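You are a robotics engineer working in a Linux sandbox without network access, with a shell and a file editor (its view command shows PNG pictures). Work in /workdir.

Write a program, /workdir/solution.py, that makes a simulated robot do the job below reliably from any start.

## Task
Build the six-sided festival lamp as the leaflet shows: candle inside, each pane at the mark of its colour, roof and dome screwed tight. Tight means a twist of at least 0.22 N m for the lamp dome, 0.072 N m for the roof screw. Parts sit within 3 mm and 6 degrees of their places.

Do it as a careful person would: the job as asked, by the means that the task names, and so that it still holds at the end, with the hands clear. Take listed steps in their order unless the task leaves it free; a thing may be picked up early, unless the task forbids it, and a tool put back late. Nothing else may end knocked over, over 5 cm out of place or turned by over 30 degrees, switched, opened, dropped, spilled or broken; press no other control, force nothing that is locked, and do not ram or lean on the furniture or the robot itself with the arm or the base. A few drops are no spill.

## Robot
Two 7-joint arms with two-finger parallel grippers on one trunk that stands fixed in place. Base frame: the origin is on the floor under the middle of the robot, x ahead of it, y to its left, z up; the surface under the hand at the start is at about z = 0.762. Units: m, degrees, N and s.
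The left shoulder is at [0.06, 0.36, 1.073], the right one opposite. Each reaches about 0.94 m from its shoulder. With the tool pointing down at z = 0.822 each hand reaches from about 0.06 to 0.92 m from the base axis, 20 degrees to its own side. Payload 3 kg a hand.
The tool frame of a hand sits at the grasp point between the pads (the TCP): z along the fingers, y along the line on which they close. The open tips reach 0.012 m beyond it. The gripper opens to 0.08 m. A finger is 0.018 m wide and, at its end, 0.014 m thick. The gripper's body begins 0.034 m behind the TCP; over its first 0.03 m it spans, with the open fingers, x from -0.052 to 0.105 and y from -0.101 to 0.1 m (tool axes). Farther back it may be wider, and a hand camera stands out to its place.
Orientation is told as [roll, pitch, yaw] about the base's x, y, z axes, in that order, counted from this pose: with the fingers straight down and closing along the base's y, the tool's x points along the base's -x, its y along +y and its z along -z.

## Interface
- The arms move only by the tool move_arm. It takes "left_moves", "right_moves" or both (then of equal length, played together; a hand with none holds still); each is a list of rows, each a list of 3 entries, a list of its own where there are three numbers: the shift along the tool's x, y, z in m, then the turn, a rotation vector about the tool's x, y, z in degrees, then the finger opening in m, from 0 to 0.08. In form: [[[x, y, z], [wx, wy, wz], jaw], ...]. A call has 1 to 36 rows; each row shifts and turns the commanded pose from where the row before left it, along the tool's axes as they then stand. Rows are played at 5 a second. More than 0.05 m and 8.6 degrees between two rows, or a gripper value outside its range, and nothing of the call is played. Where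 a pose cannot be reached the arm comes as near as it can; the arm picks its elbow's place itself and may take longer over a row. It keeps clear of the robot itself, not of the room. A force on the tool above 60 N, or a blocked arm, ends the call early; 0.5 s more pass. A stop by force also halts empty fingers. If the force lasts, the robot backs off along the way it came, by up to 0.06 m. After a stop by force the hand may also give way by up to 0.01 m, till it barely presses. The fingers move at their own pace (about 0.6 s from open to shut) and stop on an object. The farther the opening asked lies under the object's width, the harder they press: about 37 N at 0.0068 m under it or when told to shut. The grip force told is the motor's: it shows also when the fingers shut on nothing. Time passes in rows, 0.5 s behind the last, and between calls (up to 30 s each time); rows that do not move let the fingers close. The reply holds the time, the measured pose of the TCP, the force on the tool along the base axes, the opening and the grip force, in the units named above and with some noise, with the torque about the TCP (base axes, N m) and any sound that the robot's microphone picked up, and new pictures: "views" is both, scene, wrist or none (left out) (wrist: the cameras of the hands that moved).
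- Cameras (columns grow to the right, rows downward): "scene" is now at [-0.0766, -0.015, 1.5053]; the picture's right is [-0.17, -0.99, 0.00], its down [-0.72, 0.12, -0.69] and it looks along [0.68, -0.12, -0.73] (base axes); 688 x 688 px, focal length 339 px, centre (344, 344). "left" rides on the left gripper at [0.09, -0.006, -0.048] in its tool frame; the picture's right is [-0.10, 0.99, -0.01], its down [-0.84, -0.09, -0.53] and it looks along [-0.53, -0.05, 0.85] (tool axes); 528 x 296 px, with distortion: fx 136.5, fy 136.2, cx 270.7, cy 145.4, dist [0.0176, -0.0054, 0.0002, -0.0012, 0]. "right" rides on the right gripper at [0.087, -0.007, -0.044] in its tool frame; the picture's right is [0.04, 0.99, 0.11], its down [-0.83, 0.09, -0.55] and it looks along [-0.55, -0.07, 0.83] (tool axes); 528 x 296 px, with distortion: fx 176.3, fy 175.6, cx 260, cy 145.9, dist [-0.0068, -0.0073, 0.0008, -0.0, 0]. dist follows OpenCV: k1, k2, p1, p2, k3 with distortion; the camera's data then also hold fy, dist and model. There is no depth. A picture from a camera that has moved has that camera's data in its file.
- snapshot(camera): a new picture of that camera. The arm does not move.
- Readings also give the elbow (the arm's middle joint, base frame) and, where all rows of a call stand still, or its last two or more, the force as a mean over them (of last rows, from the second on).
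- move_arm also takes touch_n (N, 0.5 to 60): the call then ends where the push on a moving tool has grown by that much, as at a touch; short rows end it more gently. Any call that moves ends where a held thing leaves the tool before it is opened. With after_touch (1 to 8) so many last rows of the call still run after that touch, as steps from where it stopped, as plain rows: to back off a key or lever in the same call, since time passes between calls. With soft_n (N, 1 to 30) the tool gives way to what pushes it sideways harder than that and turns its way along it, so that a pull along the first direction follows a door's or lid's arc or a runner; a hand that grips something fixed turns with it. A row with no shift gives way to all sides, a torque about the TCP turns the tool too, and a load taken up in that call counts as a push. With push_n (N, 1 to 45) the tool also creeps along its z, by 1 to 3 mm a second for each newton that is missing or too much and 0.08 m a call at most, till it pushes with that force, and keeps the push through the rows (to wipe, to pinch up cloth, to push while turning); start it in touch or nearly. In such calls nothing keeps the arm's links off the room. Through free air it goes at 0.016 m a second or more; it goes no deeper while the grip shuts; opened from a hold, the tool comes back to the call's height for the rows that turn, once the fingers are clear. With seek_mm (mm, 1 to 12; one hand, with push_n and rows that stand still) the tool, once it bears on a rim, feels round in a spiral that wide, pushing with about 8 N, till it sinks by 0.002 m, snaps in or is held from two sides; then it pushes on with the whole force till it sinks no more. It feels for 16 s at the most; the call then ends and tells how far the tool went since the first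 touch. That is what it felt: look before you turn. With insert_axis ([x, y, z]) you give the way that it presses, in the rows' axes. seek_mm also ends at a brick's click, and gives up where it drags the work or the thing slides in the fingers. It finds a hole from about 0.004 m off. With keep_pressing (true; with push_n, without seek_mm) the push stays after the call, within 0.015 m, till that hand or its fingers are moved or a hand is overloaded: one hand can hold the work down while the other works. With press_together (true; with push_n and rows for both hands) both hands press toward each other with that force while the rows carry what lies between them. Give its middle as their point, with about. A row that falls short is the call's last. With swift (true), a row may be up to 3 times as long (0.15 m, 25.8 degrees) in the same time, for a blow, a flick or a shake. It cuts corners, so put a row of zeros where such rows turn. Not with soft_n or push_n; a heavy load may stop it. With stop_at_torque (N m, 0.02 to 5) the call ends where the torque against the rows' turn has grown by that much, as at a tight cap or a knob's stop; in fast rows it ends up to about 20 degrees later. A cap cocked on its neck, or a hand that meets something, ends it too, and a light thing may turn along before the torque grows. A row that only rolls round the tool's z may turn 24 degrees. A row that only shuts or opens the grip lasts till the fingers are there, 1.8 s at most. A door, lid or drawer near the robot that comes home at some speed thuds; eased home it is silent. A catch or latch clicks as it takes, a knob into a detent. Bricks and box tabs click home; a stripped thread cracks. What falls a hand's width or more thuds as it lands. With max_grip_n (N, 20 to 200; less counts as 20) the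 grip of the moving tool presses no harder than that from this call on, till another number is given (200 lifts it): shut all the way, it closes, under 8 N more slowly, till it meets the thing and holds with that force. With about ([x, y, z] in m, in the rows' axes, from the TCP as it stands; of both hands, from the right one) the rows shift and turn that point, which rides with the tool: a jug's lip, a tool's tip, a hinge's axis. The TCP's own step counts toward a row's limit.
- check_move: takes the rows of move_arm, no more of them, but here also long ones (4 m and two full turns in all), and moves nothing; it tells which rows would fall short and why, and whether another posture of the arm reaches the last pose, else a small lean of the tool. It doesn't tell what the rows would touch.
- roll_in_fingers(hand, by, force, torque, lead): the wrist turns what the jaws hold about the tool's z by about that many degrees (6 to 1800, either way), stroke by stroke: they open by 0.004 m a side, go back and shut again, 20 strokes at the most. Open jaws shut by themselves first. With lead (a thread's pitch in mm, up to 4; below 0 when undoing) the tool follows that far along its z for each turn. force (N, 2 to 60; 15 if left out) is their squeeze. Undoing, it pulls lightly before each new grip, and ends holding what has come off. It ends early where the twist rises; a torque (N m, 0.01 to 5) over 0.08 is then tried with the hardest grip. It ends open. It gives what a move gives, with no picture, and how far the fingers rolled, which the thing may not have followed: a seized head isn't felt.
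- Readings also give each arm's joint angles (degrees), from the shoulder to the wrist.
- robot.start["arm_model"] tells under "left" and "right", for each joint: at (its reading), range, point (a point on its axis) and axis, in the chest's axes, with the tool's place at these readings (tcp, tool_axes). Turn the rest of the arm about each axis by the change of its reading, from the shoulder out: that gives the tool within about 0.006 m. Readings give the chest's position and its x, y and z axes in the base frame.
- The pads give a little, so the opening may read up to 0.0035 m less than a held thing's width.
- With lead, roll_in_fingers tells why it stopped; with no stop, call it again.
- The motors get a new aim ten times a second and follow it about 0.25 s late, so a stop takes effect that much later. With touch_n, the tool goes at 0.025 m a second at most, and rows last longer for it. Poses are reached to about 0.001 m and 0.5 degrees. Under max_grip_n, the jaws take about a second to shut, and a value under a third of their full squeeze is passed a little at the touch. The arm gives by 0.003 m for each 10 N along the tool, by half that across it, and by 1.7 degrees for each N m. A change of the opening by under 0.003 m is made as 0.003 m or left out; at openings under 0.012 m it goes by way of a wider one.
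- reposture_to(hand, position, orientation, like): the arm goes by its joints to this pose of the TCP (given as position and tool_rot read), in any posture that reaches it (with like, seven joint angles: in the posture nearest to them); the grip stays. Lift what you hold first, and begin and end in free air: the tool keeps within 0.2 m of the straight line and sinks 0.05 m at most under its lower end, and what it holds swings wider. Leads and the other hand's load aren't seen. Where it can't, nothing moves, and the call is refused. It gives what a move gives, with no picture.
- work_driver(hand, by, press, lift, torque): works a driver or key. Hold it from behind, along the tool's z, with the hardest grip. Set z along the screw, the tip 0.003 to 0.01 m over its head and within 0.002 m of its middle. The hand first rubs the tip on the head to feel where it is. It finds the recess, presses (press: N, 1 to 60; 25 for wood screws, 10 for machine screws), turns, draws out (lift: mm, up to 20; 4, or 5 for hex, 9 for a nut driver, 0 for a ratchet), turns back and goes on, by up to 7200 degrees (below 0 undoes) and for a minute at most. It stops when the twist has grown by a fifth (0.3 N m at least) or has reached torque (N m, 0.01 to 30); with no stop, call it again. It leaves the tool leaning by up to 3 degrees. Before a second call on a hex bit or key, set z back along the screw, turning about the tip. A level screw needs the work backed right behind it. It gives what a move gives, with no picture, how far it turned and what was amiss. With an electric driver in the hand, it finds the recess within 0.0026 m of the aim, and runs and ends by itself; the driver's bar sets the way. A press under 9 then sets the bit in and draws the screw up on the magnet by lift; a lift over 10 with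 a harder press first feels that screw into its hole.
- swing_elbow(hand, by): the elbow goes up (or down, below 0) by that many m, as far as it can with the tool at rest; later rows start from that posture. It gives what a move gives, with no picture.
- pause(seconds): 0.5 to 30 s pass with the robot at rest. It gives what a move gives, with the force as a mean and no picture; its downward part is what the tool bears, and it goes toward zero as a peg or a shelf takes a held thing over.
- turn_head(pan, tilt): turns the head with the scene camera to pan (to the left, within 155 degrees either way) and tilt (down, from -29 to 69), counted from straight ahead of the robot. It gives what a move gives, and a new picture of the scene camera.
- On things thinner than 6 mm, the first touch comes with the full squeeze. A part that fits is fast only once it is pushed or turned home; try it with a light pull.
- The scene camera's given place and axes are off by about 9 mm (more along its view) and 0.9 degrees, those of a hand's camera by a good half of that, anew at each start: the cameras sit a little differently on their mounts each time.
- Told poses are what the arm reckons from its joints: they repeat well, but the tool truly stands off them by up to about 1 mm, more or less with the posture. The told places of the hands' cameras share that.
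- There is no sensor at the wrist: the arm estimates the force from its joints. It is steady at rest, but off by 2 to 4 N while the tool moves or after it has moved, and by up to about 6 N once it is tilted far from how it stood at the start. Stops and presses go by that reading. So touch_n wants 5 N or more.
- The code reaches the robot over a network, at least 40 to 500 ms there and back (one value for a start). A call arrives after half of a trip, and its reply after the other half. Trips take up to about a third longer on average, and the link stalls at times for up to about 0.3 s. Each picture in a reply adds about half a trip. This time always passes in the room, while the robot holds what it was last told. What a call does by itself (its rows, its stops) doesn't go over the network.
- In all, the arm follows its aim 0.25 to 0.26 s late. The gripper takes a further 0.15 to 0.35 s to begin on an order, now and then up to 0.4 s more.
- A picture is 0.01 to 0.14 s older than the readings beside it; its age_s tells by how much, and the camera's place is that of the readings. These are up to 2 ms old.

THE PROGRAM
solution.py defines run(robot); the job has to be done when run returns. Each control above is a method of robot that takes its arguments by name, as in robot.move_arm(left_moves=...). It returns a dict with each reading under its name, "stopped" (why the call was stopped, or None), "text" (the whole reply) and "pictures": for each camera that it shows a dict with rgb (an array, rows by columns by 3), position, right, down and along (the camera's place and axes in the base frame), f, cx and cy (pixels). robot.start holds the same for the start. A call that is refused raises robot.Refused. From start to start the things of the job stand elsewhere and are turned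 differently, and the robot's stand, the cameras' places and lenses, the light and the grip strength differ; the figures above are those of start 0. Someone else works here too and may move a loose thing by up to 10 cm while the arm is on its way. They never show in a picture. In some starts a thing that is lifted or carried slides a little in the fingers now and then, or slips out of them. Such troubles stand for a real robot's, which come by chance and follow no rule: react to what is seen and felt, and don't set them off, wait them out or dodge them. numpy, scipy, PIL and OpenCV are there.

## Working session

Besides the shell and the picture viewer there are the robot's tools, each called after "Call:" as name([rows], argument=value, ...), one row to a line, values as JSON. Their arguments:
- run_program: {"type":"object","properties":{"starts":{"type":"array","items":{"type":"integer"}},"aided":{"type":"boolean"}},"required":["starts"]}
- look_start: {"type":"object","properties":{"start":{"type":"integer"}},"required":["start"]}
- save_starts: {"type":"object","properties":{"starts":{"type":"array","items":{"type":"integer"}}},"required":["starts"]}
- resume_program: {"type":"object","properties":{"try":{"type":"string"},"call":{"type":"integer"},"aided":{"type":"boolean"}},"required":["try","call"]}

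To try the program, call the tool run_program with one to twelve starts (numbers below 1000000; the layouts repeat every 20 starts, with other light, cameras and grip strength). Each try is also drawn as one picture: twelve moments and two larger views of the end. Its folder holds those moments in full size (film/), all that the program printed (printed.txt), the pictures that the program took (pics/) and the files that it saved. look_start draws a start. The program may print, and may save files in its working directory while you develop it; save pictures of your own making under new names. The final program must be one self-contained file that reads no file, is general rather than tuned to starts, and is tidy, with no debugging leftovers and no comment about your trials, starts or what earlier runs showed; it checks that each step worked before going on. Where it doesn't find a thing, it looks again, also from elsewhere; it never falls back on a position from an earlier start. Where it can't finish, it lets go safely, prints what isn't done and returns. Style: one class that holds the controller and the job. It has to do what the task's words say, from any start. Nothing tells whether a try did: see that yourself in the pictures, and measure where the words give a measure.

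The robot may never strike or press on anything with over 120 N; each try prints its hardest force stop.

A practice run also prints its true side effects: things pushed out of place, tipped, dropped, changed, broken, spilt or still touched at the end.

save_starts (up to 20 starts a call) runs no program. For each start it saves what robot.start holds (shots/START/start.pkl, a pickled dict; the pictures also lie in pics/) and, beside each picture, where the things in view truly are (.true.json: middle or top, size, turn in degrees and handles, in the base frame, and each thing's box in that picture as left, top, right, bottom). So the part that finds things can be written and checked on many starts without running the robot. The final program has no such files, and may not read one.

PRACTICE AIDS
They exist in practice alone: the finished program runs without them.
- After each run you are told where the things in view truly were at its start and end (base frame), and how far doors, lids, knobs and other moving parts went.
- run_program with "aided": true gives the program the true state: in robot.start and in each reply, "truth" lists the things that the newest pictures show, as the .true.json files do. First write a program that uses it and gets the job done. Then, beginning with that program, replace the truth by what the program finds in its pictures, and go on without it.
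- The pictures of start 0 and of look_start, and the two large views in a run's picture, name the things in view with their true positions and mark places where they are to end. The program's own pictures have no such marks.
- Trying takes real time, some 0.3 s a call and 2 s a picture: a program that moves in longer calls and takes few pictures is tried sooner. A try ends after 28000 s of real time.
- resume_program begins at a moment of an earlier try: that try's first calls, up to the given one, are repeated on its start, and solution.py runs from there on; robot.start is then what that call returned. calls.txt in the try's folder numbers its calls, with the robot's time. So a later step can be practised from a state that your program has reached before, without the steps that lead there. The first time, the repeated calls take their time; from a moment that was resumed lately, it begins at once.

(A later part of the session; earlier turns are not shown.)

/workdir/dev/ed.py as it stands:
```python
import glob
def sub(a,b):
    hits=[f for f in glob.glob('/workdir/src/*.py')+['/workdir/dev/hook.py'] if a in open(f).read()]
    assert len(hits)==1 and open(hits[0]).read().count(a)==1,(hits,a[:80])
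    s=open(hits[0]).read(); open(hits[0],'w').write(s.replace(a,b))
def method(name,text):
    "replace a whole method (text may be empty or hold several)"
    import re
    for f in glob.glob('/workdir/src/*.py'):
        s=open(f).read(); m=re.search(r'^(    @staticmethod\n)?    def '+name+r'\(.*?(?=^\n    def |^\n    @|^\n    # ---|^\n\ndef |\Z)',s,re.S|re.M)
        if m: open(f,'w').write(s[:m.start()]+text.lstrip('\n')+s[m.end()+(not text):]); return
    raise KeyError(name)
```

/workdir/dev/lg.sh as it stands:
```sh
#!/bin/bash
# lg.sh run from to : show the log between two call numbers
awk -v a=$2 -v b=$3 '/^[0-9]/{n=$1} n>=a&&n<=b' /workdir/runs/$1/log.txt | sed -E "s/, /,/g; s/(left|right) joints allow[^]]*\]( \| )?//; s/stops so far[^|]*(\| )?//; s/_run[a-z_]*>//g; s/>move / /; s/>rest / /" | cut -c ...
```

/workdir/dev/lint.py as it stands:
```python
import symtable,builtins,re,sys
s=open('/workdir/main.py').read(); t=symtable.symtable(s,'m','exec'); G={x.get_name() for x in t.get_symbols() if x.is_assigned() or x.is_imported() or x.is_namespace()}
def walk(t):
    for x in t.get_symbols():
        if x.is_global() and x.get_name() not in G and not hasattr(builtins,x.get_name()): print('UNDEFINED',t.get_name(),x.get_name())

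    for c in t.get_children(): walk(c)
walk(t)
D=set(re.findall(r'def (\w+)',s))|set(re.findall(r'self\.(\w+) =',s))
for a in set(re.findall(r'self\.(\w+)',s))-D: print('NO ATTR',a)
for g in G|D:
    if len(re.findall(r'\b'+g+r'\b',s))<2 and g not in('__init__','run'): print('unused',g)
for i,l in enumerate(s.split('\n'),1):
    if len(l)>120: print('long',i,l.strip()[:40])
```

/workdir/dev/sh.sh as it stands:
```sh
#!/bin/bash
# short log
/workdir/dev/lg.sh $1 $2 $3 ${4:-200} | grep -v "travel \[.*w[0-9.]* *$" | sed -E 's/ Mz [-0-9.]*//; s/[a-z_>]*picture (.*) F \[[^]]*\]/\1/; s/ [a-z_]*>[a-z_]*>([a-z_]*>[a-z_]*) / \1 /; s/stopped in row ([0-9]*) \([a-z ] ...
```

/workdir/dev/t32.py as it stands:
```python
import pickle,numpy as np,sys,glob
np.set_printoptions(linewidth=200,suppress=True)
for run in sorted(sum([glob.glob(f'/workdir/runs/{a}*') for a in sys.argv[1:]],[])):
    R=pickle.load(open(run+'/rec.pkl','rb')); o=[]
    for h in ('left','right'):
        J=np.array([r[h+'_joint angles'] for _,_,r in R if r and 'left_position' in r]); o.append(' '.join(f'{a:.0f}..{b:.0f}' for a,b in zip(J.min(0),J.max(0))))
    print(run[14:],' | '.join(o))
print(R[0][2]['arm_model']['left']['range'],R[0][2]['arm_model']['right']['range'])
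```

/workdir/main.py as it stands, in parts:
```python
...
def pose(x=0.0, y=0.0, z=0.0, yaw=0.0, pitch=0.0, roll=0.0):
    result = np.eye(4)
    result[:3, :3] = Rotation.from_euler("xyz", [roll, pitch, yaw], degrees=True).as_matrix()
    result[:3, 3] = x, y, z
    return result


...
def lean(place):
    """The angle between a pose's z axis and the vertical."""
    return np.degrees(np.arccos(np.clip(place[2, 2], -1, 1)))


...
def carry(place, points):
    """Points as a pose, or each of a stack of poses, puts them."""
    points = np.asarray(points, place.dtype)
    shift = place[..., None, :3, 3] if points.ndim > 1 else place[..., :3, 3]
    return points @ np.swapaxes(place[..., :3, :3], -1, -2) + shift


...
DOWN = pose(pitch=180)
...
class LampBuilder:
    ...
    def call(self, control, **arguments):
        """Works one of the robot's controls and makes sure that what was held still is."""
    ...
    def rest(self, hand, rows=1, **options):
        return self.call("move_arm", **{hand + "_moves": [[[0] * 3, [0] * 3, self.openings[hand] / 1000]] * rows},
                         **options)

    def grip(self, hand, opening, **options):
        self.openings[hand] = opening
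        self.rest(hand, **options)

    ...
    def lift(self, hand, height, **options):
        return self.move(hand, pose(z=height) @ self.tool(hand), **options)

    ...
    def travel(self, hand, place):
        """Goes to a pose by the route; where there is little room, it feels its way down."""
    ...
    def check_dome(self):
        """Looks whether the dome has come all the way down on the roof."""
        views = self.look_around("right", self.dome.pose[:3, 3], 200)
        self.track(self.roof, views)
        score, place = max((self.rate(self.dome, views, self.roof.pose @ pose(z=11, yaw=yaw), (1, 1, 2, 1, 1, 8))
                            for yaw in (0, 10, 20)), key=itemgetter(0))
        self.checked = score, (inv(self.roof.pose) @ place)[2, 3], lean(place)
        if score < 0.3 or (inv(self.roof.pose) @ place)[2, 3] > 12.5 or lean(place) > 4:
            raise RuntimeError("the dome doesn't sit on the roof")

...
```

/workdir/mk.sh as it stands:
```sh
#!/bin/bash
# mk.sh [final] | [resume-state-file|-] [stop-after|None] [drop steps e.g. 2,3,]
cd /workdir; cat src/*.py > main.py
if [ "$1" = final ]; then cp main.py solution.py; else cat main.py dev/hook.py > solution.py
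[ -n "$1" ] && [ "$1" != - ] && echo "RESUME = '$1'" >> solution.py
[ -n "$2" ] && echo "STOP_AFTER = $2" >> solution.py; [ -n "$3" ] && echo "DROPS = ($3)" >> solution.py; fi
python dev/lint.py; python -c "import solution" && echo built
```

```bash
cd /workdir; dev/lg.sh 042_start22 383 430 260 | grep -v check_dome
```

```text
383 t868 r tighten_dome [498.0,-85.0,979.6] [0.6,-0.3,-58.7] F [1.9,2.1,-0.3] Mz 0.02 w38.8  fingers rolled: 1010.0 | strokes: 7
384 t893 r tighten_dome [499.1,-85.7,979.1] [-0.1,0.3,129.7] F [-0.3,2.0,0.1] Mz -0.21 w38.8  fingers rolled: 42.0 | strokes: 2 | stopped: the twist at the wrist rose to the torque asked for
385 t895 r tighten_dome [499.1,-85.7,979.1] [-0.1,0.3,129.7] F [-0.2,2.0,0.1] Mz -0.22 w44.5  
386 t896 r tighten_dome>grip [499.1,-85.7,979.1] [-0.1,0.3,129.7] F [-0.1,1.9,0.1] Mz -0.21 w25.5  
387 t898 r tighten_dome [499.2,-85.6,979.1] [-0.2,0.3,129.7] F [-6.4,-2.6,23.9] Mz -0.17 w25.5  
388 t900 r tighten_dome [499.2,-85.5,979.1] [-0.2,0.3,129.2] F [-4.3,-3.1,25.9] Mz -0.01 w25.5  
389 t902 r tighten_dome [499.3,-85.5,979.1] [-0.2,0.4,128.2] F [-4.9,-2.7,23.7] Mz -0.01 w25.5  
390 t904 r tighten_dome [499.3,-85.4,979.0] [-0.3,0.4,127.3] F [-4.2,-3.0,25.3] Mz 0.02 w25.5  
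391 t906 r tighten_dome [499.4,-85.4,979.0] [-0.3,0.4,126.2] F [-4.0,-2.6,25.4] Mz 0.05 w25.5  
392 t908 r tighten_dome [499.4,-85.3,979.0] [-0.3,0.4,125.2] F [-2.7,-3.2,24.1] Mz 0.17 w25.5  
393 t909 r tighten_dome [499.5,-85.3,979.0] [-0.4,0.4,124.2] F [-3.1,-2.7,25.3] Mz 0.18 w25.5  
394 t911 r tighten_dome [499.5,-85.2,979.0] [-0.4,0.4,123.2] F [-3.8,-2.3,26.2] Mz 0.17 w25.5  
395 t913 r tighten_dome [499.5,-85.2,979.0] [-0.4,0.4,122.3] F [-3.2,-3.1,26.3] Mz 0.24 w25.5  
396 t915 r tighten_dome>grip [499.6,-85.2,979.0] [-0.4,0.4,122.3] F [1.2,2.1,0.7] Mz -0.05 w44.5  
397 t916 r tighten_dome>lift>lift [498.4,-85.3,1017.8] [-0.4,0.4,121.8] F [0.4,1.9,-1.5] Mz -0.16 w44.5  
=== 17 checking the dome (call 397)
    search roof  True [0.73,0.73] [498.9,-84.8,913.6,0.0,0.0,172.2] err [-0.1,0.2,0.1] yaw 0.2 lean 0.0/0
    checked [0.6642857142857143,10.382575989986321,0.04583236204276867]
404 t936 r withdraw>park>travel [592.6,-668.1,1163.9] [0.2,0.1,19.7] F [-0.7,1.6,0.7] Mz 0.09 w44.5  
405 t938 l withdraw>park>travel [594.1,668.2,1163.8] [0.0,-0.2,-20.2] F [1.5,-1.4,0.5] Mz -0.04 w22.0  
!!! The lamp is built.
!!! sim 938s real 213s
```

```bash
cd /workdir && cat > dev/e.py <<'E'
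from ed import *
method("tighten_dome",'''
    def twist_dome(self):
        """Twists the dome on degree by degree, pressing so that the lamp stays put. Returns the twist that it bore."""
        def torque():
            return self.reply["right_ft_torque"][2]

        self.rest("right", 3)
        free = torque()
        self.grip("right", 0, max_grip_n=200)
        self.rest("right", 8, push_n=25)
        for _ in range(30):
            self.call("move_arm", right_moves=[[[0, 0, 0], [0, 0, step], 0] for step in (1, 0, 0, 0, 0, 0)], push_n=25)
            if torque() - free > 0.45:
                break
        borne = torque()
        self.grip("right", self.dome.opening)
        return borne - torque()

    def tighten_dome(self):
        """Rolls the dome down its thread, then twists it tight."""
        hand, dome = "right", self.dome
        self.openings[hand] = dome.opening
        if not dome.hand:
            self.travel(hand, pose(*carry(dome.pose, (0, 0, dome.height + 40)), 45) @ DOWN)
            self.lift(hand, -40, stride=3, touch_n=6)
        dome.pose, dome.hand = self.roof.pose @ pose(z=10), None
        for _ in range(4):
            if self.call("roll_in_fingers", hand=hand, by=1080, force=20, lead=1.25, torque=0.15):
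                break
        tight = any(self.twist_dome() > 0.36 for _ in range(3))
        self.lift(hand, 50, stride=15)
        if not tight:
            raise RuntimeError("the dome isn't tight yet")
''')
sub("        self.checked = score, (inv(self.roof.pose) @ place)[2, 3], lean(place)\n","")
E
(cd dev && python e.py); grep -h "checked" runs/04*/log.txt runs/03*/log.txt | cut -c1-90; ./mk.sh
```

```text
    checked [0.583916083916084, 10.491035380558628, 0.0420538169915479]
    checked [0.6379928315412187, 10.73448537749914, 0.25545209650273776]
    checked [0.5412186379928315, 10.421683830731581, 1.1451385207785234]
    checked [0.6334519572953736, 10.635884804304396, 0.225374338012945]
    checked [0.6642857142857143, 10.382575989986321, 0.04583236204276867]
    checked [0.6277372262773723, 10.76297068080953, 0.38400974364945384]
built
```

Call:
run_program(starts=[40,44,45,46,47,50,52,53,55,56,57,58])

```text
start 40: the program ran to its end; ended at 939 s after 422 calls; force stops 0; side effects: none; picture: runs/043_start40/film.png
truly, at the start (base frame, m): blue mosaic pane middle [0.657, 0.068, 0.824], turned -79.0 degrees; red mosaic pane middle [0.497, 0.047, 0.824], turned 12.0 degrees; yellow mosaic pane middle [0.678, 0.166, 0.824], turned 11.0 degrees; blue mosaic pane middle [0.587, 0.046, 0.824], turned 175.0 degrees; red mosaic pane middle [0.588, 0.166, 0.824], turned 153.0 degrees; yellow mosaic pane middle [0.498, 0.167, 0.824], turned -146.0 degrees; battery candle middle [0.552, -0.291, 0.82], turned -55.0 degrees; lamp roof middle [0.513, -0.414, 0.791], turned 21.0 degrees; lamp dome middle [0.714, -0.333, 0.807], turned -159.0 degrees; electric cross screwdriver middle [0.669, -0.459, 0.931], turned -90.0 degrees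; way bar (green end pushed in: it drives in; red: o middle [0.664, -0.459, 0.881], slid to 0.005 (shut -0.005, open 0.005); lamp frame middle [0.606, -0.124, 0.833], turned -90.0 degrees; lamp board middle [0.586, -0.124, 0.776], turned -90.0 degrees; electric cross screwdriver shaft middle [0.67, -0.459, 0.827], turned to -0.0 degrees (shut 0.0, open 360.0); tool block middle [0.67, -0.459, 0.807], turned -90.0 degrees
truly, at the end (base frame, m): blue mosaic pane middle [0.551, -0.123, 0.84], turned -91.0 degrees; red mosaic pane middle [0.579, -0.172, 0.84], turned 149.0 degrees; yellow mosaic pane middle [0.58, -0.074, 0.84], turned 29.0 degrees; blue mosaic pane middle [0.665, -0.124, 0.84], turned -91.0 degrees; red mosaic pane middle [0.636, -0.074, 0.84], turned 149.0 degrees; yellow mosaic pane middle [0.635, -0.173, 0.84], turned -151.0 degrees; battery candle middle [0.608, -0.123, 0.836], turned -85.0 degrees; lamp roof middle [0.608, -0.123, 0.907], turned -91.0 degrees; lamp dome middle [0.608, -0.123, 0.934], turned -102.0 degrees; electric cross screwdriver middle [0.672, -0.458, 0.931], turned -91.0 degrees; way bar (green end pushed in: it drives in; red: o middle [0.666, -0.458, 0.881], slid to 0.005 (shut -0.005, open 0.005); tool block middle [0.67, -0.459, 0.807], turned -90.0 degrees
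truly, parts that move: way bar (green end pushed in: it drives in; red: o slides from -5 (shut) to 5 (open) mm: 5 at the start, 5 to 5 on the way, 5 at the end; electric cross screwdriver shaft turns from 0 (shut) to 360 (open) degrees: -0 at the start, -3679.2 to -0 on the way, -3679.2 at the end
[422] The lamp is built.
[422] sim 939s real 1236s

start 44: the program ran to its end; ended at 963 s after 426 calls; force stops 0; side effects: none; picture: runs/043_start44/film.png
truly, at the start (base frame, m): blue mosaic pane middle [0.586, 0.159, 0.843], turned 144.0 degrees; red mosaic pane middle [0.384, 0.167, 0.843], turned -94.0 degrees; yellow mosaic pane middle [0.471, 0.061, 0.843], turned -78.0 degrees; blue mosaic pane middle [0.401, 0.048, 0.843], turned -156.0 degrees; red mosaic pane middle [0.491, 0.164, 0.843], turned -10.0 degrees; yellow mosaic pane middle [0.581, 0.039, 0.843], turned -31.0 degrees; battery candle middle [0.451, -0.268, 0.839], turned 19.0 degrees; lamp roof middle [0.39, -0.375, 0.81], turned 60.0 degrees; roof screw middle [0.352, -0.25, 0.807], turned -93.0 degrees; roof screw middle [0.35, -0.28, 0.807], turned -170.0 degrees; lamp dome middle [0.606, -0.35, 0.826], turned 10.0 degrees; electric cross screwdriver middle [0.55, -0.466, 0.95], turned -93.0 degrees; way bar (green end pushed in: it drives in; red: o middle [0.546, -0.465, 0.9], slid to 0.005 (shut -0.005, open 0.005); tool block middle [0.552, -0.465, 0.826], turned -93.0 degrees; lamp frame middle [0.503, -0.127, 0.852], turned -93.0 degrees; lamp board middle [0.483, -0.126, 0.795], turned -93.0 degrees
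truly, at the end (base frame, m): blue mosaic pane middle [0.561, -0.13, 0.859], turned 86.0 degrees; red mosaic pane middle [0.472, -0.174, 0.859], turned -34.0 degrees; yellow mosaic pane middle [0.479, -0.076, 0.859], turned -154.0 degrees; blue mosaic pane middle [0.447, -0.124, 0.859], turned 86.0 degrees; red mosaic pane middle [0.536, -0.08, 0.859], turned 146.0 degrees; yellow mosaic pane middle [0.53, -0.178, 0.859], turned -154.0 degrees; battery candle middle [0.504, -0.127, 0.855], turned 19.0 degrees; lamp roof middle [0.503, -0.128, 0.926], turned 86.0 degrees; lamp dome middle [0.503, -0.128, 0.952], turned 74.0 degrees; electric cross screwdriver middle [0.554, -0.466, 0.95], turned -93.0 degrees; way bar (green end pushed in: it drives in; red: o middle [0.548, -0.465, 0.9], slid to 0.005 (shut -0.005, open 0.005); tool block middle [0.552, -0.465, 0.826], turned -93.0 degrees
truly, parts that move: way bar (green end pushed in: it drives in; red: o slides from -5 (shut) to 5 (open) mm: 5 at the start, 5 to 5 on the way, 5 at the end; electric cross screwdriver shaft turns from 0 (shut) to 360 (open) degrees: -0 at the start, -3711.8 to -0 on the way, -3711.8 at the end
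[426] The lamp is built.
[426] sim 963s real 1308s

start 45: the program ran to its end; ended at 1005 s after 414 calls; force stops 0; side effects: none; picture: runs/043_start45/film.png
truly, at the start (base frame, m): yellow mosaic pane middle [0.52, 0.244, 0.841], turned 152.0 degrees; red mosaic pane middle [0.375, 0.226, 0.841], turned -177.0 degrees; blue mosaic pane middle [0.349, 0.116, 0.841], turned 108.0 degrees; yellow mosaic pane middle [0.434, 0.216, 0.841], turned 39.0 degrees; red mosaic pane middle [0.432, 0.108, 0.841], turned -1.0 degrees; blue mosaic pane middle [0.531, 0.126, 0.841], turned 96.0 degrees; battery candle middle [0.465, -0.174, 0.837], turned -39.0 degrees; lamp roof middle [0.424, -0.358, 0.807], turned 75.0 degrees; roof screw middle [0.354, -0.198, 0.804], turned 113.0 degrees; roof screw middle [0.356, -0.228, 0.804], turned -86.0 degrees; lamp dome middle [0.569, -0.227, 0.824], turned -16.0 degrees; electric cross screwdriver middle [0.576, -0.389, 0.948], turned -86.0 degrees; way bar (green end pushed in: it drives in; red: o middle [0.571, -0.39, 0.897], slid to 0.005 (shut -0.005, open 0.005); electric cross screwdriver shaft middle [0.576, -0.389, 0.844], turned to 0.0 degrees (shut 0.0, open 360.0); tool block middle [0.577, -0.389, 0.824], turned -86.0 degrees; lamp frame middle [0.489, -0.059, 0.85], turned -86.0 degrees
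truly, at the end (base frame, m): yellow mosaic pane middle [0.548, -0.054, 0.857], turned 94.0 degrees; red mosaic pane middle [0.517, -0.007, 0.857], turned -26.0 degrees; blue mosaic pane middle [0.522, -0.106, 0.857], turned 34.0 degrees; yellow mosaic pane middle [0.434, -0.061, 0.857], turned -86.0 degrees; red mosaic pane middle [0.466, -0.109, 0.857], turned 154.0 degrees; blue mosaic pane middle [0.46, -0.01, 0.857], turned 34.0 degrees; battery candle middle [0.491, -0.059, 0.853], turned -38.0 degrees; lamp roof middle [0.492, -0.059, 0.923], turned 94.0 degrees; lamp dome middle [0.492, -0.059, 0.95], turned -42.0 degrees; electric cross screwdriver middle [0.579, -0.386, 0.948], turned -87.0 degrees; way bar (green end pushed in: it drives in; red: o middle [0.573, -0.388, 0.897], slid to 0.005 (shut -0.005, open 0.005); tool block middle [0.577, -0.389, 0.824], turned -86.0 degrees
truly, parts that move: way bar (green end pushed in: it drives in; red: o slides from -5 (shut) to 5 (open) mm: 5 at the start, 5 to 5 on the way, 5 at the end; electric cross screwdriver shaft turns from 0 (shut) to 360 (open) degrees: 0 at the start, -3699 to 0 on the way, -3699 at the end
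[414] The lamp is built.
[414] sim 1005s real 1330s

start 46: the program ran to its end; ended at 1161 s after 443 calls; force stops 0; side effects: none; picture: runs/043_start46/film.png
truly, at the start (base frame, m): blue mosaic pane middle [0.692, 0.124, 0.802], turned 74.0 degrees; red mosaic pane middle [0.622, 0.13, 0.802], turned 172.0 degrees; yellow mosaic pane middle [0.527, 0.014, 0.802], turned -10.0 degrees; blue mosaic pane middle [0.607, 0.013, 0.802], turned -12.0 degrees; red mosaic pane middle [0.686, 0.005, 0.802], turned 170.0 degrees; yellow mosaic pane middle [0.543, 0.136, 0.802], turned 12.0 degrees; battery candle middle [0.54, -0.289, 0.798], turned -174.0 degrees; lamp roof middle [0.517, -0.487, 0.769], turned 172.0 degrees; roof screw middle [0.464, -0.257, 0.757], turned 51.0 degrees; roof screw middle [0.456, -0.316, 0.757], turned 149.0 degrees; lamp dome middle [0.714, -0.321, 0.785], turned -99.0 degrees; electric cross screwdriver middle [0.679, -0.455, 0.909], turned -94.0 degrees; way bar (green end pushed in: it drives in; red: o middle [0.675, -0.456, 0.858], slid to 0.005 (shut -0.005, open 0.005); lamp frame middle [0.63, -0.153, 0.811], turned -92.0 degrees; electric cross screwdriver shaft middle [0.681, -0.457, 0.805], turned to 0.1 degrees (shut 0.0, open 360.0); lamp board middle [0.61, -0.159, 0.754], turned -93.0 degrees
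truly, at the end (base frame, m): blue mosaic pane middle [0.575, -0.15, 0.818], turned -93.0 degrees; red mosaic pane middle [0.663, -0.106, 0.818], turned -33.0 degrees; yellow mosaic pane middle [0.606, -0.102, 0.818], turned -153.0 degrees; blue mosaic pane middle [0.689, -0.156, 0.818], turned 87.0 degrees; red mosaic pane middle [0.602, -0.201, 0.818], turned -33.0 degrees; yellow mosaic pane middle [0.658, -0.205, 0.818], turned 27.0 degrees; battery candle middle [0.632, -0.154, 0.814], turned 155.0 degrees; lamp roof middle [0.633, -0.154, 0.885], turned 87.0 degrees; lamp dome middle [0.633, -0.154, 0.911], turned -138.0 degrees; electric cross screwdriver middle [0.68, -0.456, 0.909], turned -94.0 degrees; way bar (green end pushed in: it drives in; red: o middle [0.676, -0.456, 0.858], slid to 0.005 (shut -0.005, open 0.005); electric cross screwdriver shaft middle [0.681, -0.457, 0.805], turned to -3676.1 degrees (shut 0.0, open 360.0); tool block middle [0.682, -0.458, 0.785], turned -93.0 degrees
truly, parts that move: way bar (green end pushed in: it drives in; red: o slides from -5 (shut) to 5 (open) mm: 5 at the start, 5 to 5 on the way, 5 at the end; electric cross screwdriver shaft turns from 0 (shut) to 360 (open) degrees: 0.1 at the start, -3676.1 to 0.1 on the way, -3676.1 at the end
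[443] The lamp is built.
[443] sim 1161s real 1416s

start 47: the program ran to its end; ended at 1012 s after 419 calls; force stops 0; side effects: none; picture: runs/043_start47/film.png
truly, at the start (base frame, m): yellow mosaic pane middle [0.557, 0.105, 0.863], turned -161.0 degrees; red mosaic pane middle [0.465, -0.013, 0.863], turned 157.0 degrees; blue mosaic pane middle [0.66, 0.103, 0.863], turned 84.0 degrees; yellow mosaic pane middle [0.562, -0.01, 0.863], turned 4.0 degrees; red mosaic pane middle [0.456, 0.087, 0.863], turned 92.0 degrees; blue mosaic pane middle [0.625, -0.002, 0.863], turned -93.0 degrees; battery candle middle [0.482, -0.341, 0.859], turned 1.0 degrees; lamp roof middle [0.452, -0.489, 0.829], turned -127.0 degrees; lamp dome middle [0.642, -0.401, 0.846], turned 117.0 degrees; electric cross screwdriver middle [0.628, -0.523, 0.97], turned -91.0 degrees; lamp frame middle [0.57, -0.185, 0.872], turned -91.0 degrees; way bar (green end pushed in: it drives in; red: o middle [0.623, -0.522, 0.919], slid to 0.005 (shut -0.005, open 0.005); lamp board middle [0.55, -0.185, 0.815], turned -91.0 degrees; tool block middle [0.627, -0.521, 0.846], turned -91.0 degrees
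truly, at the end (base frame, m): yellow mosaic pane middle [0.515, -0.182, 0.879], turned 87.0 degrees; red mosaic pane middle [0.542, -0.233, 0.879], turned -33.0 degrees; blue mosaic pane middle [0.546, -0.133, 0.879], turned 27.0 degrees; yellow mosaic pane middle [0.629, -0.187, 0.879], turned 87.0 degrees; red mosaic pane middle [0.602, -0.136, 0.879], turned 147.0 degrees; blue mosaic pane middle [0.599, -0.236, 0.879], turned 27.0 degrees; battery candle middle [0.572, -0.185, 0.875], turned -29.0 degrees; lamp roof middle [0.572, -0.185, 0.945], turned -92.0 degrees; lamp dome middle [0.572, -0.185, 0.972], turned -137.0 degrees; electric cross screwdriver middle [0.629, -0.52, 0.97], turned -92.0 degrees; way bar (green end pushed in: it drives in; red: o middle [0.623, -0.52, 0.919], slid to 0.005 (shut -0.005, open 0.005); tool block middle [0.627, -0.521, 0.846], turned -91.0 degrees
truly, parts that move: way bar (green end pushed in: it drives in; red: o slides from -5 (shut) to 5 (open) mm: 5 at the start, 5 to 5 on the way, 5 at the end; electric cross screwdriver shaft turns from 0 (shut) to 360 (open) degrees: 0 at the start, -3661.9 to 0 on the way, -3661.9 at the end
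[419] The lamp is built.
[419] sim 1012s real 1264s

start 50: the program ran to its end; ended at 976 s after 423 calls; force stops 0; side effects: none; picture: runs/043_start50/film.png
truly, at the start (base frame, m): yellow mosaic pane middle [0.615, 0.291, 0.786], turned 11.0 degrees; blue mosaic pane middle [0.7, 0.167, 0.786], turned 177.0 degrees; red mosaic pane middle [0.684, 0.29, 0.786], turned -12.0 degrees; yellow mosaic pane middle [0.622, 0.165, 0.786], turned 169.0 degrees; blue mosaic pane middle [0.52, 0.168, 0.786], turned -10.0 degrees; red mosaic pane middle [0.53, 0.287, 0.786], turned 14.0 degrees; battery candle middle [0.557, -0.171, 0.782], turned 11.0 degrees; lamp roof middle [0.551, -0.279, 0.752], turned 164.0 degrees; lamp dome middle [0.662, -0.207, 0.769], turned -108.0 degrees; electric cross screwdriver middle [0.691, -0.339, 0.893], turned -90.0 degrees; way bar (green end pushed in: it drives in; red: o middle [0.687, -0.339, 0.842], slid to 0.005 (shut -0.005, open 0.005); electric cross screwdriver shaft middle [0.692, -0.338, 0.789], turned to -0.0 degrees (shut 0.0, open 360.0); tool block middle [0.692, -0.338, 0.769], turned -90.0 degrees; lamp frame middle [0.629, -0.003, 0.795], turned -90.0 degrees; lamp board middle [0.609, -0.003, 0.738], turned -90.0 degrees
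truly, at the end (base frame, m): yellow mosaic pane middle [0.687, -0.002, 0.802], turned 89.0 degrees; blue mosaic pane middle [0.601, -0.05, 0.802], turned 149.0 degrees; red mosaic pane middle [0.602, 0.05, 0.802], turned 29.0 degrees; yellow mosaic pane middle [0.572, 0.0, 0.802], turned 89.0 degrees; blue mosaic pane middle [0.659, 0.048, 0.802], turned -31.0 degrees; red mosaic pane middle [0.657, -0.051, 0.802], turned -152.0 degrees; battery candle middle [0.63, -0.002, 0.798], turned 10.0 degrees; lamp roof middle [0.63, -0.001, 0.868], turned -91.0 degrees; roof screw middle [0.628, -0.067, 0.857], turned -174.0 degrees; roof screw middle [0.631, 0.065, 0.857], turned 38.0 degrees; lamp dome middle [0.63, -0.001, 0.895], turned 15.0 degrees; electric cross screwdriver middle [0.692, -0.337, 0.893], turned -90.0 degrees
truly, parts that move: way bar (green end pushed in: it drives in; red: o slides from -5 (shut) to 5 (open) mm: 5 at the start, 5 to 5 on the way, 5 at the end; electric cross screwdriver shaft turns from 0 (shut) to 360 (open) degrees: -0 at the start, -3689.9 to -0 on the way, -3689.9 at the end
[423] The lamp is built.
[423] sim 976s real 1297s

start 52: the program ran to its end; ended at 917 s after 424 calls; force stops 0; side effects: none; picture: runs/043_start52/film.png
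truly, at the start (base frame, m): red mosaic pane middle [0.519, 0.252, 0.843], turned -96.0 degrees; blue mosaic pane middle [0.626, 0.245, 0.843], turned -94.0 degrees; yellow mosaic pane middle [0.437, 0.139, 0.843], turned -179.0 degrees; red mosaic pane middle [0.596, 0.123, 0.843], turned -178.0 degrees; blue mosaic pane middle [0.527, 0.132, 0.843], turned -94.0 degrees; yellow mosaic pane middle [0.459, 0.251, 0.843], turned 159.0 degrees; battery candle middle [0.41, -0.219, 0.839], turned -40.0 degrees; lamp roof middle [0.397, -0.339, 0.81], turned -168.0 degrees; lamp dome middle [0.611, -0.237, 0.826], turned -77.0 degrees; electric cross screwdriver middle [0.577, -0.336, 0.95], turned -94.0 degrees; way bar (green end pushed in: it drives in; red: o middle [0.57, -0.336, 0.9], slid to 0.005 (shut -0.005, open 0.005); electric cross screwdriver shaft middle [0.574, -0.338, 0.846], turned to 0.1 degrees (shut 0.0, open 360.0); tool block middle [0.574, -0.338, 0.826], turned -94.0 degrees; lamp frame middle [0.534, -0.031, 0.852], turned -94.0 degrees; lamp board middle [0.514, -0.037, 0.795], turned -94.0 degrees; festival lamp leaflet middle [0.825, -0.133, 0.922], turned -91.0 degrees
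truly, at the end (base frame, m): red mosaic pane middle [0.481, -0.023, 0.859], turned -96.0 degrees; blue mosaic pane middle [0.571, 0.017, 0.859], turned -36.0 degrees; yellow mosaic pane middle [0.56, -0.082, 0.859], turned -156.0 degrees; red mosaic pane middle [0.594, -0.035, 0.859], turned -96.0 degrees; blue mosaic pane middle [0.505, -0.076, 0.859], turned -36.0 degrees; yellow mosaic pane middle [0.514, 0.024, 0.859], turned -156.0 degrees; battery candle middle [0.537, -0.029, 0.855], turned -42.0 degrees; lamp roof middle [0.538, -0.028, 0.926], turned 84.0 degrees; roof screw middle [0.544, 0.037, 0.915], turned -62.0 degrees; lamp dome middle [0.538, -0.028, 0.952], turned 69.0 degrees; electric cross screwdriver middle [0.573, -0.335, 0.95], turned -95.0 degrees; way bar (green end pushed in: it drives in; red: o middle [0.568, -0.336, 0.9], slid to 0.005 (shut -0.005, open 0.005)
truly, parts that move: way bar (green end pushed in: it drives in; red: o slides from -5 (shut) to 5 (open) mm: 5 at the start, 5 to 5 on the way, 5 at the end; electric cross screwdriver shaft turns from 0 (shut) to 360 (open) degrees: 0.1 at the start, -3727.7 to 0.1 on the way, -3727.7 at the end
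[424] The lamp is built.
[424] sim 917s real 1162s

start 53: the program ran to its end; ended at 953 s after 420 calls; force stops 0; side effects: none; picture: runs/043_start53/film.png
truly, at the start (base frame, m): yellow mosaic pane middle [0.474, 0.273, 0.866], turned 24.0 degrees; blue mosaic pane middle [0.384, 0.136, 0.866], turned 32.0 degrees; red mosaic pane middle [0.382, 0.262, 0.866], turned -161.0 degrees; yellow mosaic pane middle [0.473, 0.145, 0.866], turned -12.0 degrees; blue mosaic pane middle [0.563, 0.154, 0.866], turned -146.0 degrees; red mosaic pane middle [0.569, 0.266, 0.866], turned 169.0 degrees; battery candle middle [0.434, -0.182, 0.862], turned -148.0 degrees; lamp roof middle [0.394, -0.328, 0.832], turned 148.0 degrees; roof screw middle [0.378, -0.166, 0.829], turned -84.0 degrees; roof screw middle [0.381, -0.196, 0.829], turned -84.0 degrees; lamp dome middle [0.628, -0.224, 0.849], turned -99.0 degrees; electric cross screwdriver middle [0.606, -0.35, 0.973], turned -84.0 degrees; way bar (green end pushed in: it drives in; red: o middle [0.602, -0.35, 0.922], slid to 0.005 (shut -0.005, open 0.005); electric cross screwdriver shaft middle [0.607, -0.35, 0.869], turned to 0.0 degrees (shut 0.0, open 360.0); tool block middle [0.607, -0.349, 0.849], turned -84.0 degrees; festival lamp leaflet middle [0.813, -0.015, 0.947], turned -87.0 degrees
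truly, at the end (base frame, m): yellow mosaic pane middle [0.567, -0.017, 0.882], turned 95.0 degrees; blue mosaic pane middle [0.487, -0.073, 0.882], turned 155.0 degrees; red mosaic pane middle [0.478, 0.026, 0.882], turned 35.0 degrees; yellow mosaic pane middle [0.453, -0.027, 0.882], turned -85.0 degrees; blue mosaic pane middle [0.534, 0.031, 0.882], turned -25.0 degrees; red mosaic pane middle [0.543, -0.068, 0.882], turned 35.0 degrees; battery candle middle [0.511, -0.022, 0.878], turned -148.0 degrees; lamp roof middle [0.511, -0.021, 0.948], turned 95.0 degrees; lamp dome middle [0.511, -0.021, 0.975], turned -39.0 degrees; electric cross screwdriver middle [0.606, -0.348, 0.973], turned -85.0 degrees; way bar (green end pushed in: it drives in; red: o middle [0.602, -0.349, 0.922], slid to 0.005 (shut -0.005, open 0.005); electric cross screwdriver shaft middle [0.607, -0.349, 0.869], turned to -3709.3 degrees (shut 0.0, open 360.0); tool block middle [0.608, -0.349, 0.849], turned -84.0 degrees
truly, parts that move: way bar (green end pushed in: it drives in; red: o slides from -5 (shut) to 5 (open) mm: 5 at the start, 5 to 5 on the way, 5 at the end; electric cross screwdriver shaft turns from 0 (shut) to 360 (open) degrees: 0 at the start, -3709.3 to 0 on the way, -3709.3 at the end
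[420] The lamp is built.
[420] sim 953s real 1299s

start 55: the program ran to its end; ended at 467 s after 217 calls; force stops 0; side effects: none; picture: runs/043_start55/film.png
truly, at the start (base frame, m): blue mosaic pane middle [0.517, 0.327, 0.777], turned -163.0 degrees; red mosaic pane middle [0.421, 0.196, 0.777], turned -86.0 degrees; yellow mosaic pane middle [0.35, 0.189, 0.777], turned -147.0 degrees; blue mosaic pane middle [0.354, 0.308, 0.777], turned 173.0 degrees; red mosaic pane middle [0.501, 0.212, 0.777], turned 151.0 degrees; yellow mosaic pane middle [0.428, 0.318, 0.777], turned 167.0 degrees; battery candle middle [0.422, -0.116, 0.773], turned 170.0 degrees; lamp roof middle [0.376, -0.301, 0.743], turned 64.0 degrees; roof screw middle [0.33, -0.095, 0.74], turned 63.0 degrees; roof screw middle [0.348, -0.142, 0.74], turned -84.0 degrees; lamp dome middle [0.576, -0.162, 0.76], turned 55.0 degrees; electric cross screwdriver middle [0.574, -0.296, 0.884], turned -84.0 degrees; way bar (green end pushed in: it drives in; red: o middle [0.569, -0.297, 0.833], slid to 0.005 (shut -0.005, open 0.005); electric cross screwdriver shaft middle [0.574, -0.296, 0.78], turned to 0.0 degrees (shut 0.0, open 360.0); tool block middle [0.575, -0.296, 0.76], turned -84.0 degrees; lamp frame middle [0.477, 0.031, 0.786], turned -84.0 degrees
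truly, at the end (base frame, m): blue mosaic pane middle [0.42, 0.025, 0.793], turned 96.0 degrees; red mosaic pane middle [0.454, -0.021, 0.793], turned -24.0 degrees; yellow mosaic pane middle [0.35, 0.19, 0.777], turned -147.0 degrees; blue mosaic pane middle [0.533, 0.037, 0.793], turned 95.0 degrees; red mosaic pane middle [0.521, 0.255, 0.738], turned 130.0 degrees; yellow mosaic pane middle [0.428, 0.318, 0.777], turned 167.0 degrees; battery candle middle [0.476, 0.032, 0.789], turned 140.0 degrees; lamp roof middle [0.376, -0.301, 0.743], turned 64.0 degrees; roof screw middle [0.331, -0.095, 0.74], turned 62.0 degrees; roof screw middle [0.348, -0.142, 0.74], turned -84.0 degrees; lamp dome middle [0.576, -0.162, 0.76], turned 55.0 degrees
truly, parts that move: way bar (green end pushed in: it drives in; red: o slides from -5 (shut) to 5 (open) mm: 5 at the start, 5 to 5 on the way, 5 at the end; electric cross screwdriver shaft turns from 0 (shut) to 360 (open) degrees: 0 at the start, 0 to 0 on the way, -0 at the end
[164] Trouble with pane 4: the red pane catches -1 mm down its grooves
[172] Trouble with pane 4: the red pane catches -1 mm down its grooves
[183] Trouble with pane 4: the red pane catches -1 mm down its grooves
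[194] Trouble with pane 4: the red pane catches -1 mm down its grooves
[203] Trouble with pane 4: the red pane catches -1 mm down its grooves
[211] Trouble with pane 4: the red pane catches -1 mm down its grooves
[217] Not done: pane 4, pane 5, pane 6, checking the frame, the roof, starting screw 1, starting screw 2, tightening screw 1, tightening screw 2, putting the screwdriver back, the dome, tightening the dome, checking the dome
[217] sim 466s real 588s

start 56: the program ran to its end; ended at 933 s after 414 calls; force stops 0; side effects: none; picture: runs/043_start56/film.png
truly, at the start (base frame, m): yellow mosaic pane middle [0.549, 0.206, 0.846], turned 18.0 degrees; blue mosaic pane middle [0.622, 0.205, 0.846], turned -178.0 degrees; red mosaic pane middle [0.532, 0.319, 0.846], turned -167.0 degrees; yellow mosaic pane middle [0.442, 0.315, 0.846], turned 148.0 degrees; blue mosaic pane middle [0.636, 0.325, 0.846], turned 14.0 degrees; red mosaic pane middle [0.447, 0.195, 0.846], turned -162.0 degrees; battery candle middle [0.493, -0.146, 0.842], turned 56.0 degrees; lamp roof middle [0.483, -0.281, 0.813], turned -122.0 degrees; roof screw middle [0.424, -0.106, 0.81], turned -62.0 degrees; roof screw middle [0.425, -0.136, 0.81], turned 73.0 degrees; lamp dome middle [0.598, -0.138, 0.829], turned 2.0 degrees; electric cross screwdriver middle [0.641, -0.303, 0.953], turned -88.0 degrees; way bar (green end pushed in: it drives in; red: o middle [0.637, -0.303, 0.903], slid to 0.005 (shut -0.005, open 0.005); electric cross screwdriver shaft middle [0.642, -0.303, 0.849], turned to 0.0 degrees (shut 0.0, open 360.0); tool block middle [0.642, -0.302, 0.829], turned -88.0 degrees; lamp frame middle [0.564, 0.03, 0.855], turned -88.0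 degrees
truly, at the end (base frame, m): yellow mosaic pane middle [0.509, 0.03, 0.862], turned -89.0 degrees; blue mosaic pane middle [0.539, -0.019, 0.862], turned -29.0 degrees; red mosaic pane middle [0.596, -0.018, 0.862], turned -149.0 degrees; yellow mosaic pane middle [0.623, 0.033, 0.862], turned 91.0 degrees; blue mosaic pane middle [0.594, 0.081, 0.862], turned -29.0 degrees; red mosaic pane middle [0.536, 0.08, 0.862], turned 31.0 degrees; battery candle middle [0.566, 0.032, 0.858], turned 55.0 degrees; lamp roof middle [0.567, 0.03, 0.929], turned -89.0 degrees; roof screw middle [0.567, -0.035, 0.918], turned -54.0 degrees; roof screw middle [0.564, 0.097, 0.918], turned 87.0 degrees; lamp dome middle [0.567, 0.03, 0.955], turned -12.0 degrees; electric cross screwdriver middle [0.641, -0.301, 0.953], turned -88.0 degrees
truly, parts that move: way bar (green end pushed in: it drives in; red: o slides from -5 (shut) to 5 (open) mm: 5 at the start, 5 to 5 on the way, 5 at the end; electric cross screwdriver shaft turns from 0 (shut) to 360 (open) degrees: 0 at the start, -3592.7 to 0 on the way, -3592.7 at the end
[414] The lamp is built.
[414] sim 933s real 1261s

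start 57: the program ran to its end; ended at 643 s after 335 calls; force stops 0; side effects: none; picture: runs/043_start57/film.png
truly, at the start (base frame, m): yellow mosaic pane middle [0.494, 0.114, 0.797], turned -90.0 degrees; red mosaic pane middle [0.563, 0.225, 0.797], turned 105.0 degrees; blue mosaic pane middle [0.505, 0.235, 0.797], turned -171.0 degrees; yellow mosaic pane middle [0.658, 0.23, 0.797], turned -168.0 degrees; red mosaic pane middle [0.677, 0.107, 0.8], turned -90.0 degrees; blue mosaic pane middle [0.584, 0.114, 0.797], turned -90.0 degrees; battery candle middle [0.547, -0.222, 0.793], turned -54.0 degrees; lamp roof middle [0.49, -0.361, 0.763], turned -62.0 degrees; roof screw middle [0.438, -0.184, 0.751], turned 124.0 degrees; roof screw middle [0.434, -0.211, 0.751], turned 119.0 degrees; lamp dome middle [0.699, -0.254, 0.78], turned -68.0 degrees; electric cross screwdriver middle [0.617, -0.376, 0.904], turned -125.0 degrees; way bar (green end pushed in: it drives in; red: o middle [0.614, -0.374, 0.853], slid to 0.005 (shut -0.005, open 0.005); electric cross screwdriver shaft middle [0.619, -0.377, 0.8], turned to -0.0 degrees (shut 0.0, open 360.0); tool block middle [0.62, -0.376, 0.78], turned -99.0 degrees; lamp frame middle [0.597, -0.054, 0.806], turned -94.0 degrees
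truly, at the end (base frame, m): yellow mosaic pane middle [0.654, -0.059, 0.813], turned -95.0 degrees; red mosaic pane middle [0.566, -0.101, 0.813], turned 145.0 degrees; blue mosaic pane middle [0.573, -0.002, 0.813], turned 25.0 degrees; yellow mosaic pane middle [0.54, -0.05, 0.813], turned 85.0 degrees; red mosaic pane middle [0.629, -0.007, 0.813], turned -35.0 degrees; blue mosaic pane middle [0.622, -0.105, 0.813], turned -154.0 degrees; battery candle middle [0.598, -0.053, 0.809], turned -85.0 degrees; lamp roof middle [0.598, -0.054, 0.879], turned -94.0 degrees; lamp dome middle [0.699, -0.254, 0.78], turned -68.0 degrees; electric cross screwdriver middle [0.617, -0.377, 0.904], turned -125.0 degrees; way bar (green end pushed in: it drives in; red: o middle [0.614, -0.374, 0.853], slid to 0.005 (shut -0.005, open 0.005)
truly, parts that move: way bar (green end pushed in: it drives in; red: o slides from -5 (shut) to 5 (open) mm: 5 at the start, 5 to 5 on the way, 5 at the end; electric cross screwdriver shaft turns from 0 (shut) to 360 (open) degrees: -0 at the start, -0 to -0 on the way, -0 at the end
[327] Trouble with starting screw 2: there is no room for the right hand at the screw
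[328] Trouble with starting screw 2: there is no room for the right hand at the screw
[329] Trouble with starting screw 2: there is no room for the right hand at the screw
[330] Trouble with starting screw 2: there is no room for the right hand at the screw
[331] Trouble with starting screw 2: there is no room for the right hand at the screw
[332] Trouble with starting screw 2: there is no room for the right hand at the screw
[335] Not done: starting screw 2, tightening screw 1, tightening screw 2, putting the screwdriver back, the dome, tightening the dome, checking the dome
[335] sim 642s real 775s

start 58: the program ran to its end; ended at 1033 s after 409 calls; force stops 0; side effects: none; picture: runs/043_start58/film.png
truly, at the start (base frame, m): yellow mosaic pane middle [0.656, 0.266, 0.817], turned 34.0 degrees; red mosaic pane middle [0.462, 0.123, 0.817], turned 108.0 degrees; blue mosaic pane middle [0.55, 0.258, 0.817], turned 88.0 degrees; yellow mosaic pane middle [0.638, 0.152, 0.817], turned 100.0 degrees; red mosaic pane middle [0.566, 0.145, 0.817], turned -172.0 degrees; blue mosaic pane middle [0.491, 0.264, 0.817], turned -98.0 degrees; battery candle middle [0.497, -0.191, 0.813], turned 19.0 degrees; lamp roof middle [0.476, -0.303, 0.783], turned 87.0 degrees; roof screw middle [0.423, -0.142, 0.771], turned 57.0 degrees; lamp dome middle [0.66, -0.197, 0.8], turned 46.0 degrees; electric cross screwdriver middle [0.653, -0.324, 0.924], turned -90.0 degrees; way bar (green end pushed in: it drives in; red: o middle [0.647, -0.325, 0.873], slid to 0.005 (shut -0.005, open 0.005); electric cross screwdriver shaft middle [0.651, -0.326, 0.82], turned to 0.1 degrees (shut 0.0, open 360.0); lamp frame middle [0.587, -0.015, 0.826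], turned -89.0 degrees; tool block middle [0.651, -0.326, 0.8], turned -90.0 degrees; lamp board middle [0.567, -0.024, 0.769], turned -90.0 degrees
truly, at the end (base frame, m): yellow mosaic pane middle [0.534, -0.012, 0.833], turned -91.0 degrees; red mosaic pane middle [0.562, -0.062, 0.833], turned 149.0 degrees; blue mosaic pane middle [0.563, 0.038, 0.833], turned 29.0 degrees; yellow mosaic pane middle [0.648, -0.013, 0.833], turned 90.0 degrees; red mosaic pane middle [0.62, 0.036, 0.833], turned -31.0 degrees; blue mosaic pane middle [0.618, -0.062, 0.833], turned 29.0 degrees; battery candle middle [0.591, -0.013, 0.829], turned 16.0 degrees; lamp roof middle [0.59, -0.013, 0.899], turned 89.0 degrees; roof screw middle [0.59, -0.079, 0.888], turned 143.0 degrees; roof screw middle [0.592, 0.053, 0.888], turned -58.0 degrees; lamp dome middle [0.59, -0.013, 0.926], turned 166.0 degrees; electric cross screwdriver middle [0.652, -0.325, 0.924], turned -90.0 degrees
truly, parts that move: way bar (green end pushed in: it drives in; red: o slides from -5 (shut) to 5 (open) mm: 5 at the start, 5 to 5 on the way, 5 at the end; electric cross screwdriver shaft turns from 0 (shut) to 360 (open) degrees: 0.1 at the start, -3667.4 to 0.1 on the way, -3667.4 at the end
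[409] The lamp is built.
[409] sim 1033s real 1280s
```

```bash
cd /workdir; python dev/t32.py 043 | cut -c1-190; grep -c REFUSED runs/043*/log.txt | tr '\n' ' '; dev/sh.sh 043_start55 146 186 190
```

```text
043_start40 -62..61 -10..51 -59..62 61..135 -50..15 39..84 -140..89 | -42..43 -22..44 -37..57 92..158 -31..10 16..78 -166..100
043_start44 -94..65 -17..52 -66..120 75..158 -56..19 31..88 -137..94 | -29..106 -50..27 -84..36 92..174 -60..34 10..78 -157..96
043_start45 -100..102 -30..56 -125..114 90..162 -68..30 27..84 -140..92 | -17..53 -38..19 -36..21 92..173 -21..14 11..78 -154..97
043_start46 -54..54 1..56 -52..54 51..124 -46..12 38..79 -136..98 | -29..42 -29..52 -37..32 73..158 -25..12 7..79 -164..119
043_start47 -46..48 -23..53 -34..56 51..139 -39..18 40..81 -125..104 | -30..54 -35..34 -56..30 92..167 -39..16 14..79 -171..118
043_start50 -28..53 -15..50 -54..49 73..144 -30..13 24..79 -152..79 | -26..53 -9..42 -29..28 74..146 -19..18 14..79 -150..119
043_start52 -68..59 -23..41 -63..101 90..154 -35..25 28..80 -148..89 | -29..62 -34..23 -61..26 91..171 -18..15 11..80 -151..104
043_start53 -66..56 -47..33 -67..100 91..167 -27..54 32..80 -156..94 | -20..63 -36..23 -36..22 92..171 -21..9 16..79 -150..100
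043_start55 -93..29 -60..38 -34..112 91..174 -43..34 10..84 -153..98 | -28..62 -30..29 -52..12 92..154 -3..14 16..79 -142..95
043_start56 -83..47 -38..36 -54..111 92..159 -31..47 28..79 -150..86 | -28..56 -22..33 -32..31 76..155 -17..6 18..82 -149..107
043_start57 -89..58 -57..54 -58..116 71..146 -35..60 26..80 -154..86 | -29..54 -22..36 -39..23 92..158 -13..23 8..78 -156..81
043_start58 -39..52 -19..42 -54..52 82..152 -31..13 25..79 -147..85 | -29..57 -19..34 -34..32 84..156 -19..8 12..78 -153..113
[[-164.0, 164.0], [-99.0, 99.0], [-164.0, 164.0], [6.0, 174.0], [-164.0, 164.0], [-33.0, 179.0], [-209.0, 119.0]] [[-164.0, 164.0], [-99.0, 99.0], [-164.0, 164.0], [6.0, 174.0], [-164.0, 164
runs/043_start40/log.txt:0 runs/043_start44/log.txt:0 runs/043_start45/log.txt:0 runs/043_start46/log.txt:0 runs/043_start47/log.txt:0 runs/043_start50/log.txt:0 runs/043_start52/log.txt:0 runs/043_start53/log.txt:0 runs/043_start55/log.txt:0 runs/043_start56/log.txt:0 runs/043_start57/log.txt:0 runs/043_start58/log.txt:0 146 t333 l [460.6,-1.6,890.0] [-0.1,0.5,-64.8] w22.1 PIC 
=== 5 pane 4 (call 146)
149 t338 l [508.4,230.3,866.9] [0.2,-0.7,-66.6] w22.1 PIC 
151 t342 l [499.6,213.6,853.0] [-0.1,-1.0,-27.0] w22.1 PIC 
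    search red pane  True [0.61,0.62] [499.3,215.3,725.6,-0.9,-0.4,152.5] 
152 t343 l take>settle [499.4,213.5,847.7] [0.8,0.3,-27.4] F [-0.5,-0.6,1.4] w22.1  
153 t346 l take_by_top>take [499.2,213.6,819.3] [0.8,0.3,-27.4] F [-1.0,-0.4,0.3] w22.1  
154 t349 l take>grip [499.3,213.7,819.4] [0.8,0.2,-27.4] F [-1.0,-0.2,0.2] w3.9  
155 t351 l lift>lift [499.7,213.3,894.8] [0.8,0.3,-27.4] F [0.4,0.1,-0.3] w3.9  
158 t356 l [508.8,101.2,968.9] [0.0,0.2,-64.2] w3.9 PIC 
160 t360 l [500.1,83.7,954.5] [0.1,0.1,-24.3] w3.9 PIC 
    search red pane HELD True [0.82,0.82] [1.4,0.0,93.3,179.9,0.9,-0.4] 
    search frame  True [0.71,0.7] [477.0,31.5,724.8,0.0,-0.0,5.7] 
161 t362 l fit_pane>thread>settle [509.8,79.8,947.9] [0.1,6.1,-24.8] F [-0.2,0.4,-0.7] w3.9  
162 t364 l fit_pane>thread>settle [508.3,80.0,947.6] [0.1,6.0,-24.8] F [-0.2,0.0,-0.6] w3.9  
163 t365 l fit_pane>thread [508.9,79.2,943.5] [0.0,5.8,-24.8] F [1.0,0.8,0.1] w3.9  r3 TOUCH
164 t366 l fit_pane>lift>lift [508.7,79.1,954.3] [-0.1,6.3,-24.8] F [0.0,0.4,-2.1] w3.9  
!!! Trouble with pane 4: the red pane catches -1 mm down its grooves
167 t371 l [508.8,102.5,969.1] [0.7,-0.9,-64.4] w3.9 PIC 
169 t375 l [500.3,83.4,954.8] [0.0,-0.9,-25.2] w3.9 PIC 
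    search red pane HELD True [0.74,0.73] [1.7,-0.2,93.4,-180.0,1.0,-0.4] 
    search frame  True [0.69,0.69] [477.1,31.5,724.8,0.0,-0.0,5.7] 
170 t377 l fit_pane>thread>settle [509.4,80.1,947.9] [-0.2,6.0,-24.5] F [-1.3,1.1,-0.6] w3.9  
171 t379 l fit_pane>thread [509.2,79.1,943.7] [-0.2,5.8,-24.4] F [-0.6,-0.1,1.0] w3.9  r3 TOUCH
172 t380 l fit_pane>lift>lift [509.4,79.4,954.7] [-0.2,5.8,-24.4] F [0.3,-0.1,-1.1] w3.9  
!!! Trouble with pane 4: the red pane catches -1 mm down its grooves
175 t384 l [508.8,102.4,969.8] [0.6,-0.5,-64.9] w3.9 PIC 
177 t388 l [500.3,83.3,953.8] [0.1,-0.8,-24.9] w3.9 PIC 
    search red pane HELD True [0.78,0.75] [1.8,-0.1,93.4,180.0,1.1,-0.4] 
    search frame  True [0.69,0.69] [477.1,31.6,724.6,0.0,-0.0,5.7] 
178 t391 l fit_pane>thread>settle [508.8,80.0,947.7] [0.2,5.8,-24.4] F [0.4,0.5,-0.4] w3.9  
179 t392 l fit_pane>thread>settle [508.9,80.3,947.3] [0.1,5.8,-24.3] F [-0.2,0.6,-0.3] w3.9  
180 t393 l fit_pane>thread>settle [508.9,79.0,947.3] [0.1,5.8,-24.4] F [-0.2,0.9,-0.1] w3.9  
181 t394 l fit_pane>thread>settle [508.2,80.8,947.9] [0.1,5.8,-24.3] F [0.2,0.6,-0.6] w3.9  
182 t396 l fit_pane>thread [508.6,79.4,943.3] [0.1,5.5,-24.4] F [0.0,0.3,1.1] w3.9  r3 TOUCH
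183 t397 l fit_pane>lift>lift [508.9,79.8,954.2] [-0.1,6.0,-24.9] F [0.6,0.1,-0.7] w3.9  
!!! Trouble with pane 4: the red pane catches -1 mm down its grooves
186 t401 l [508.4,101.9,969.4] [1.1,-0.6,-64.2] w3.9 PIC 
```

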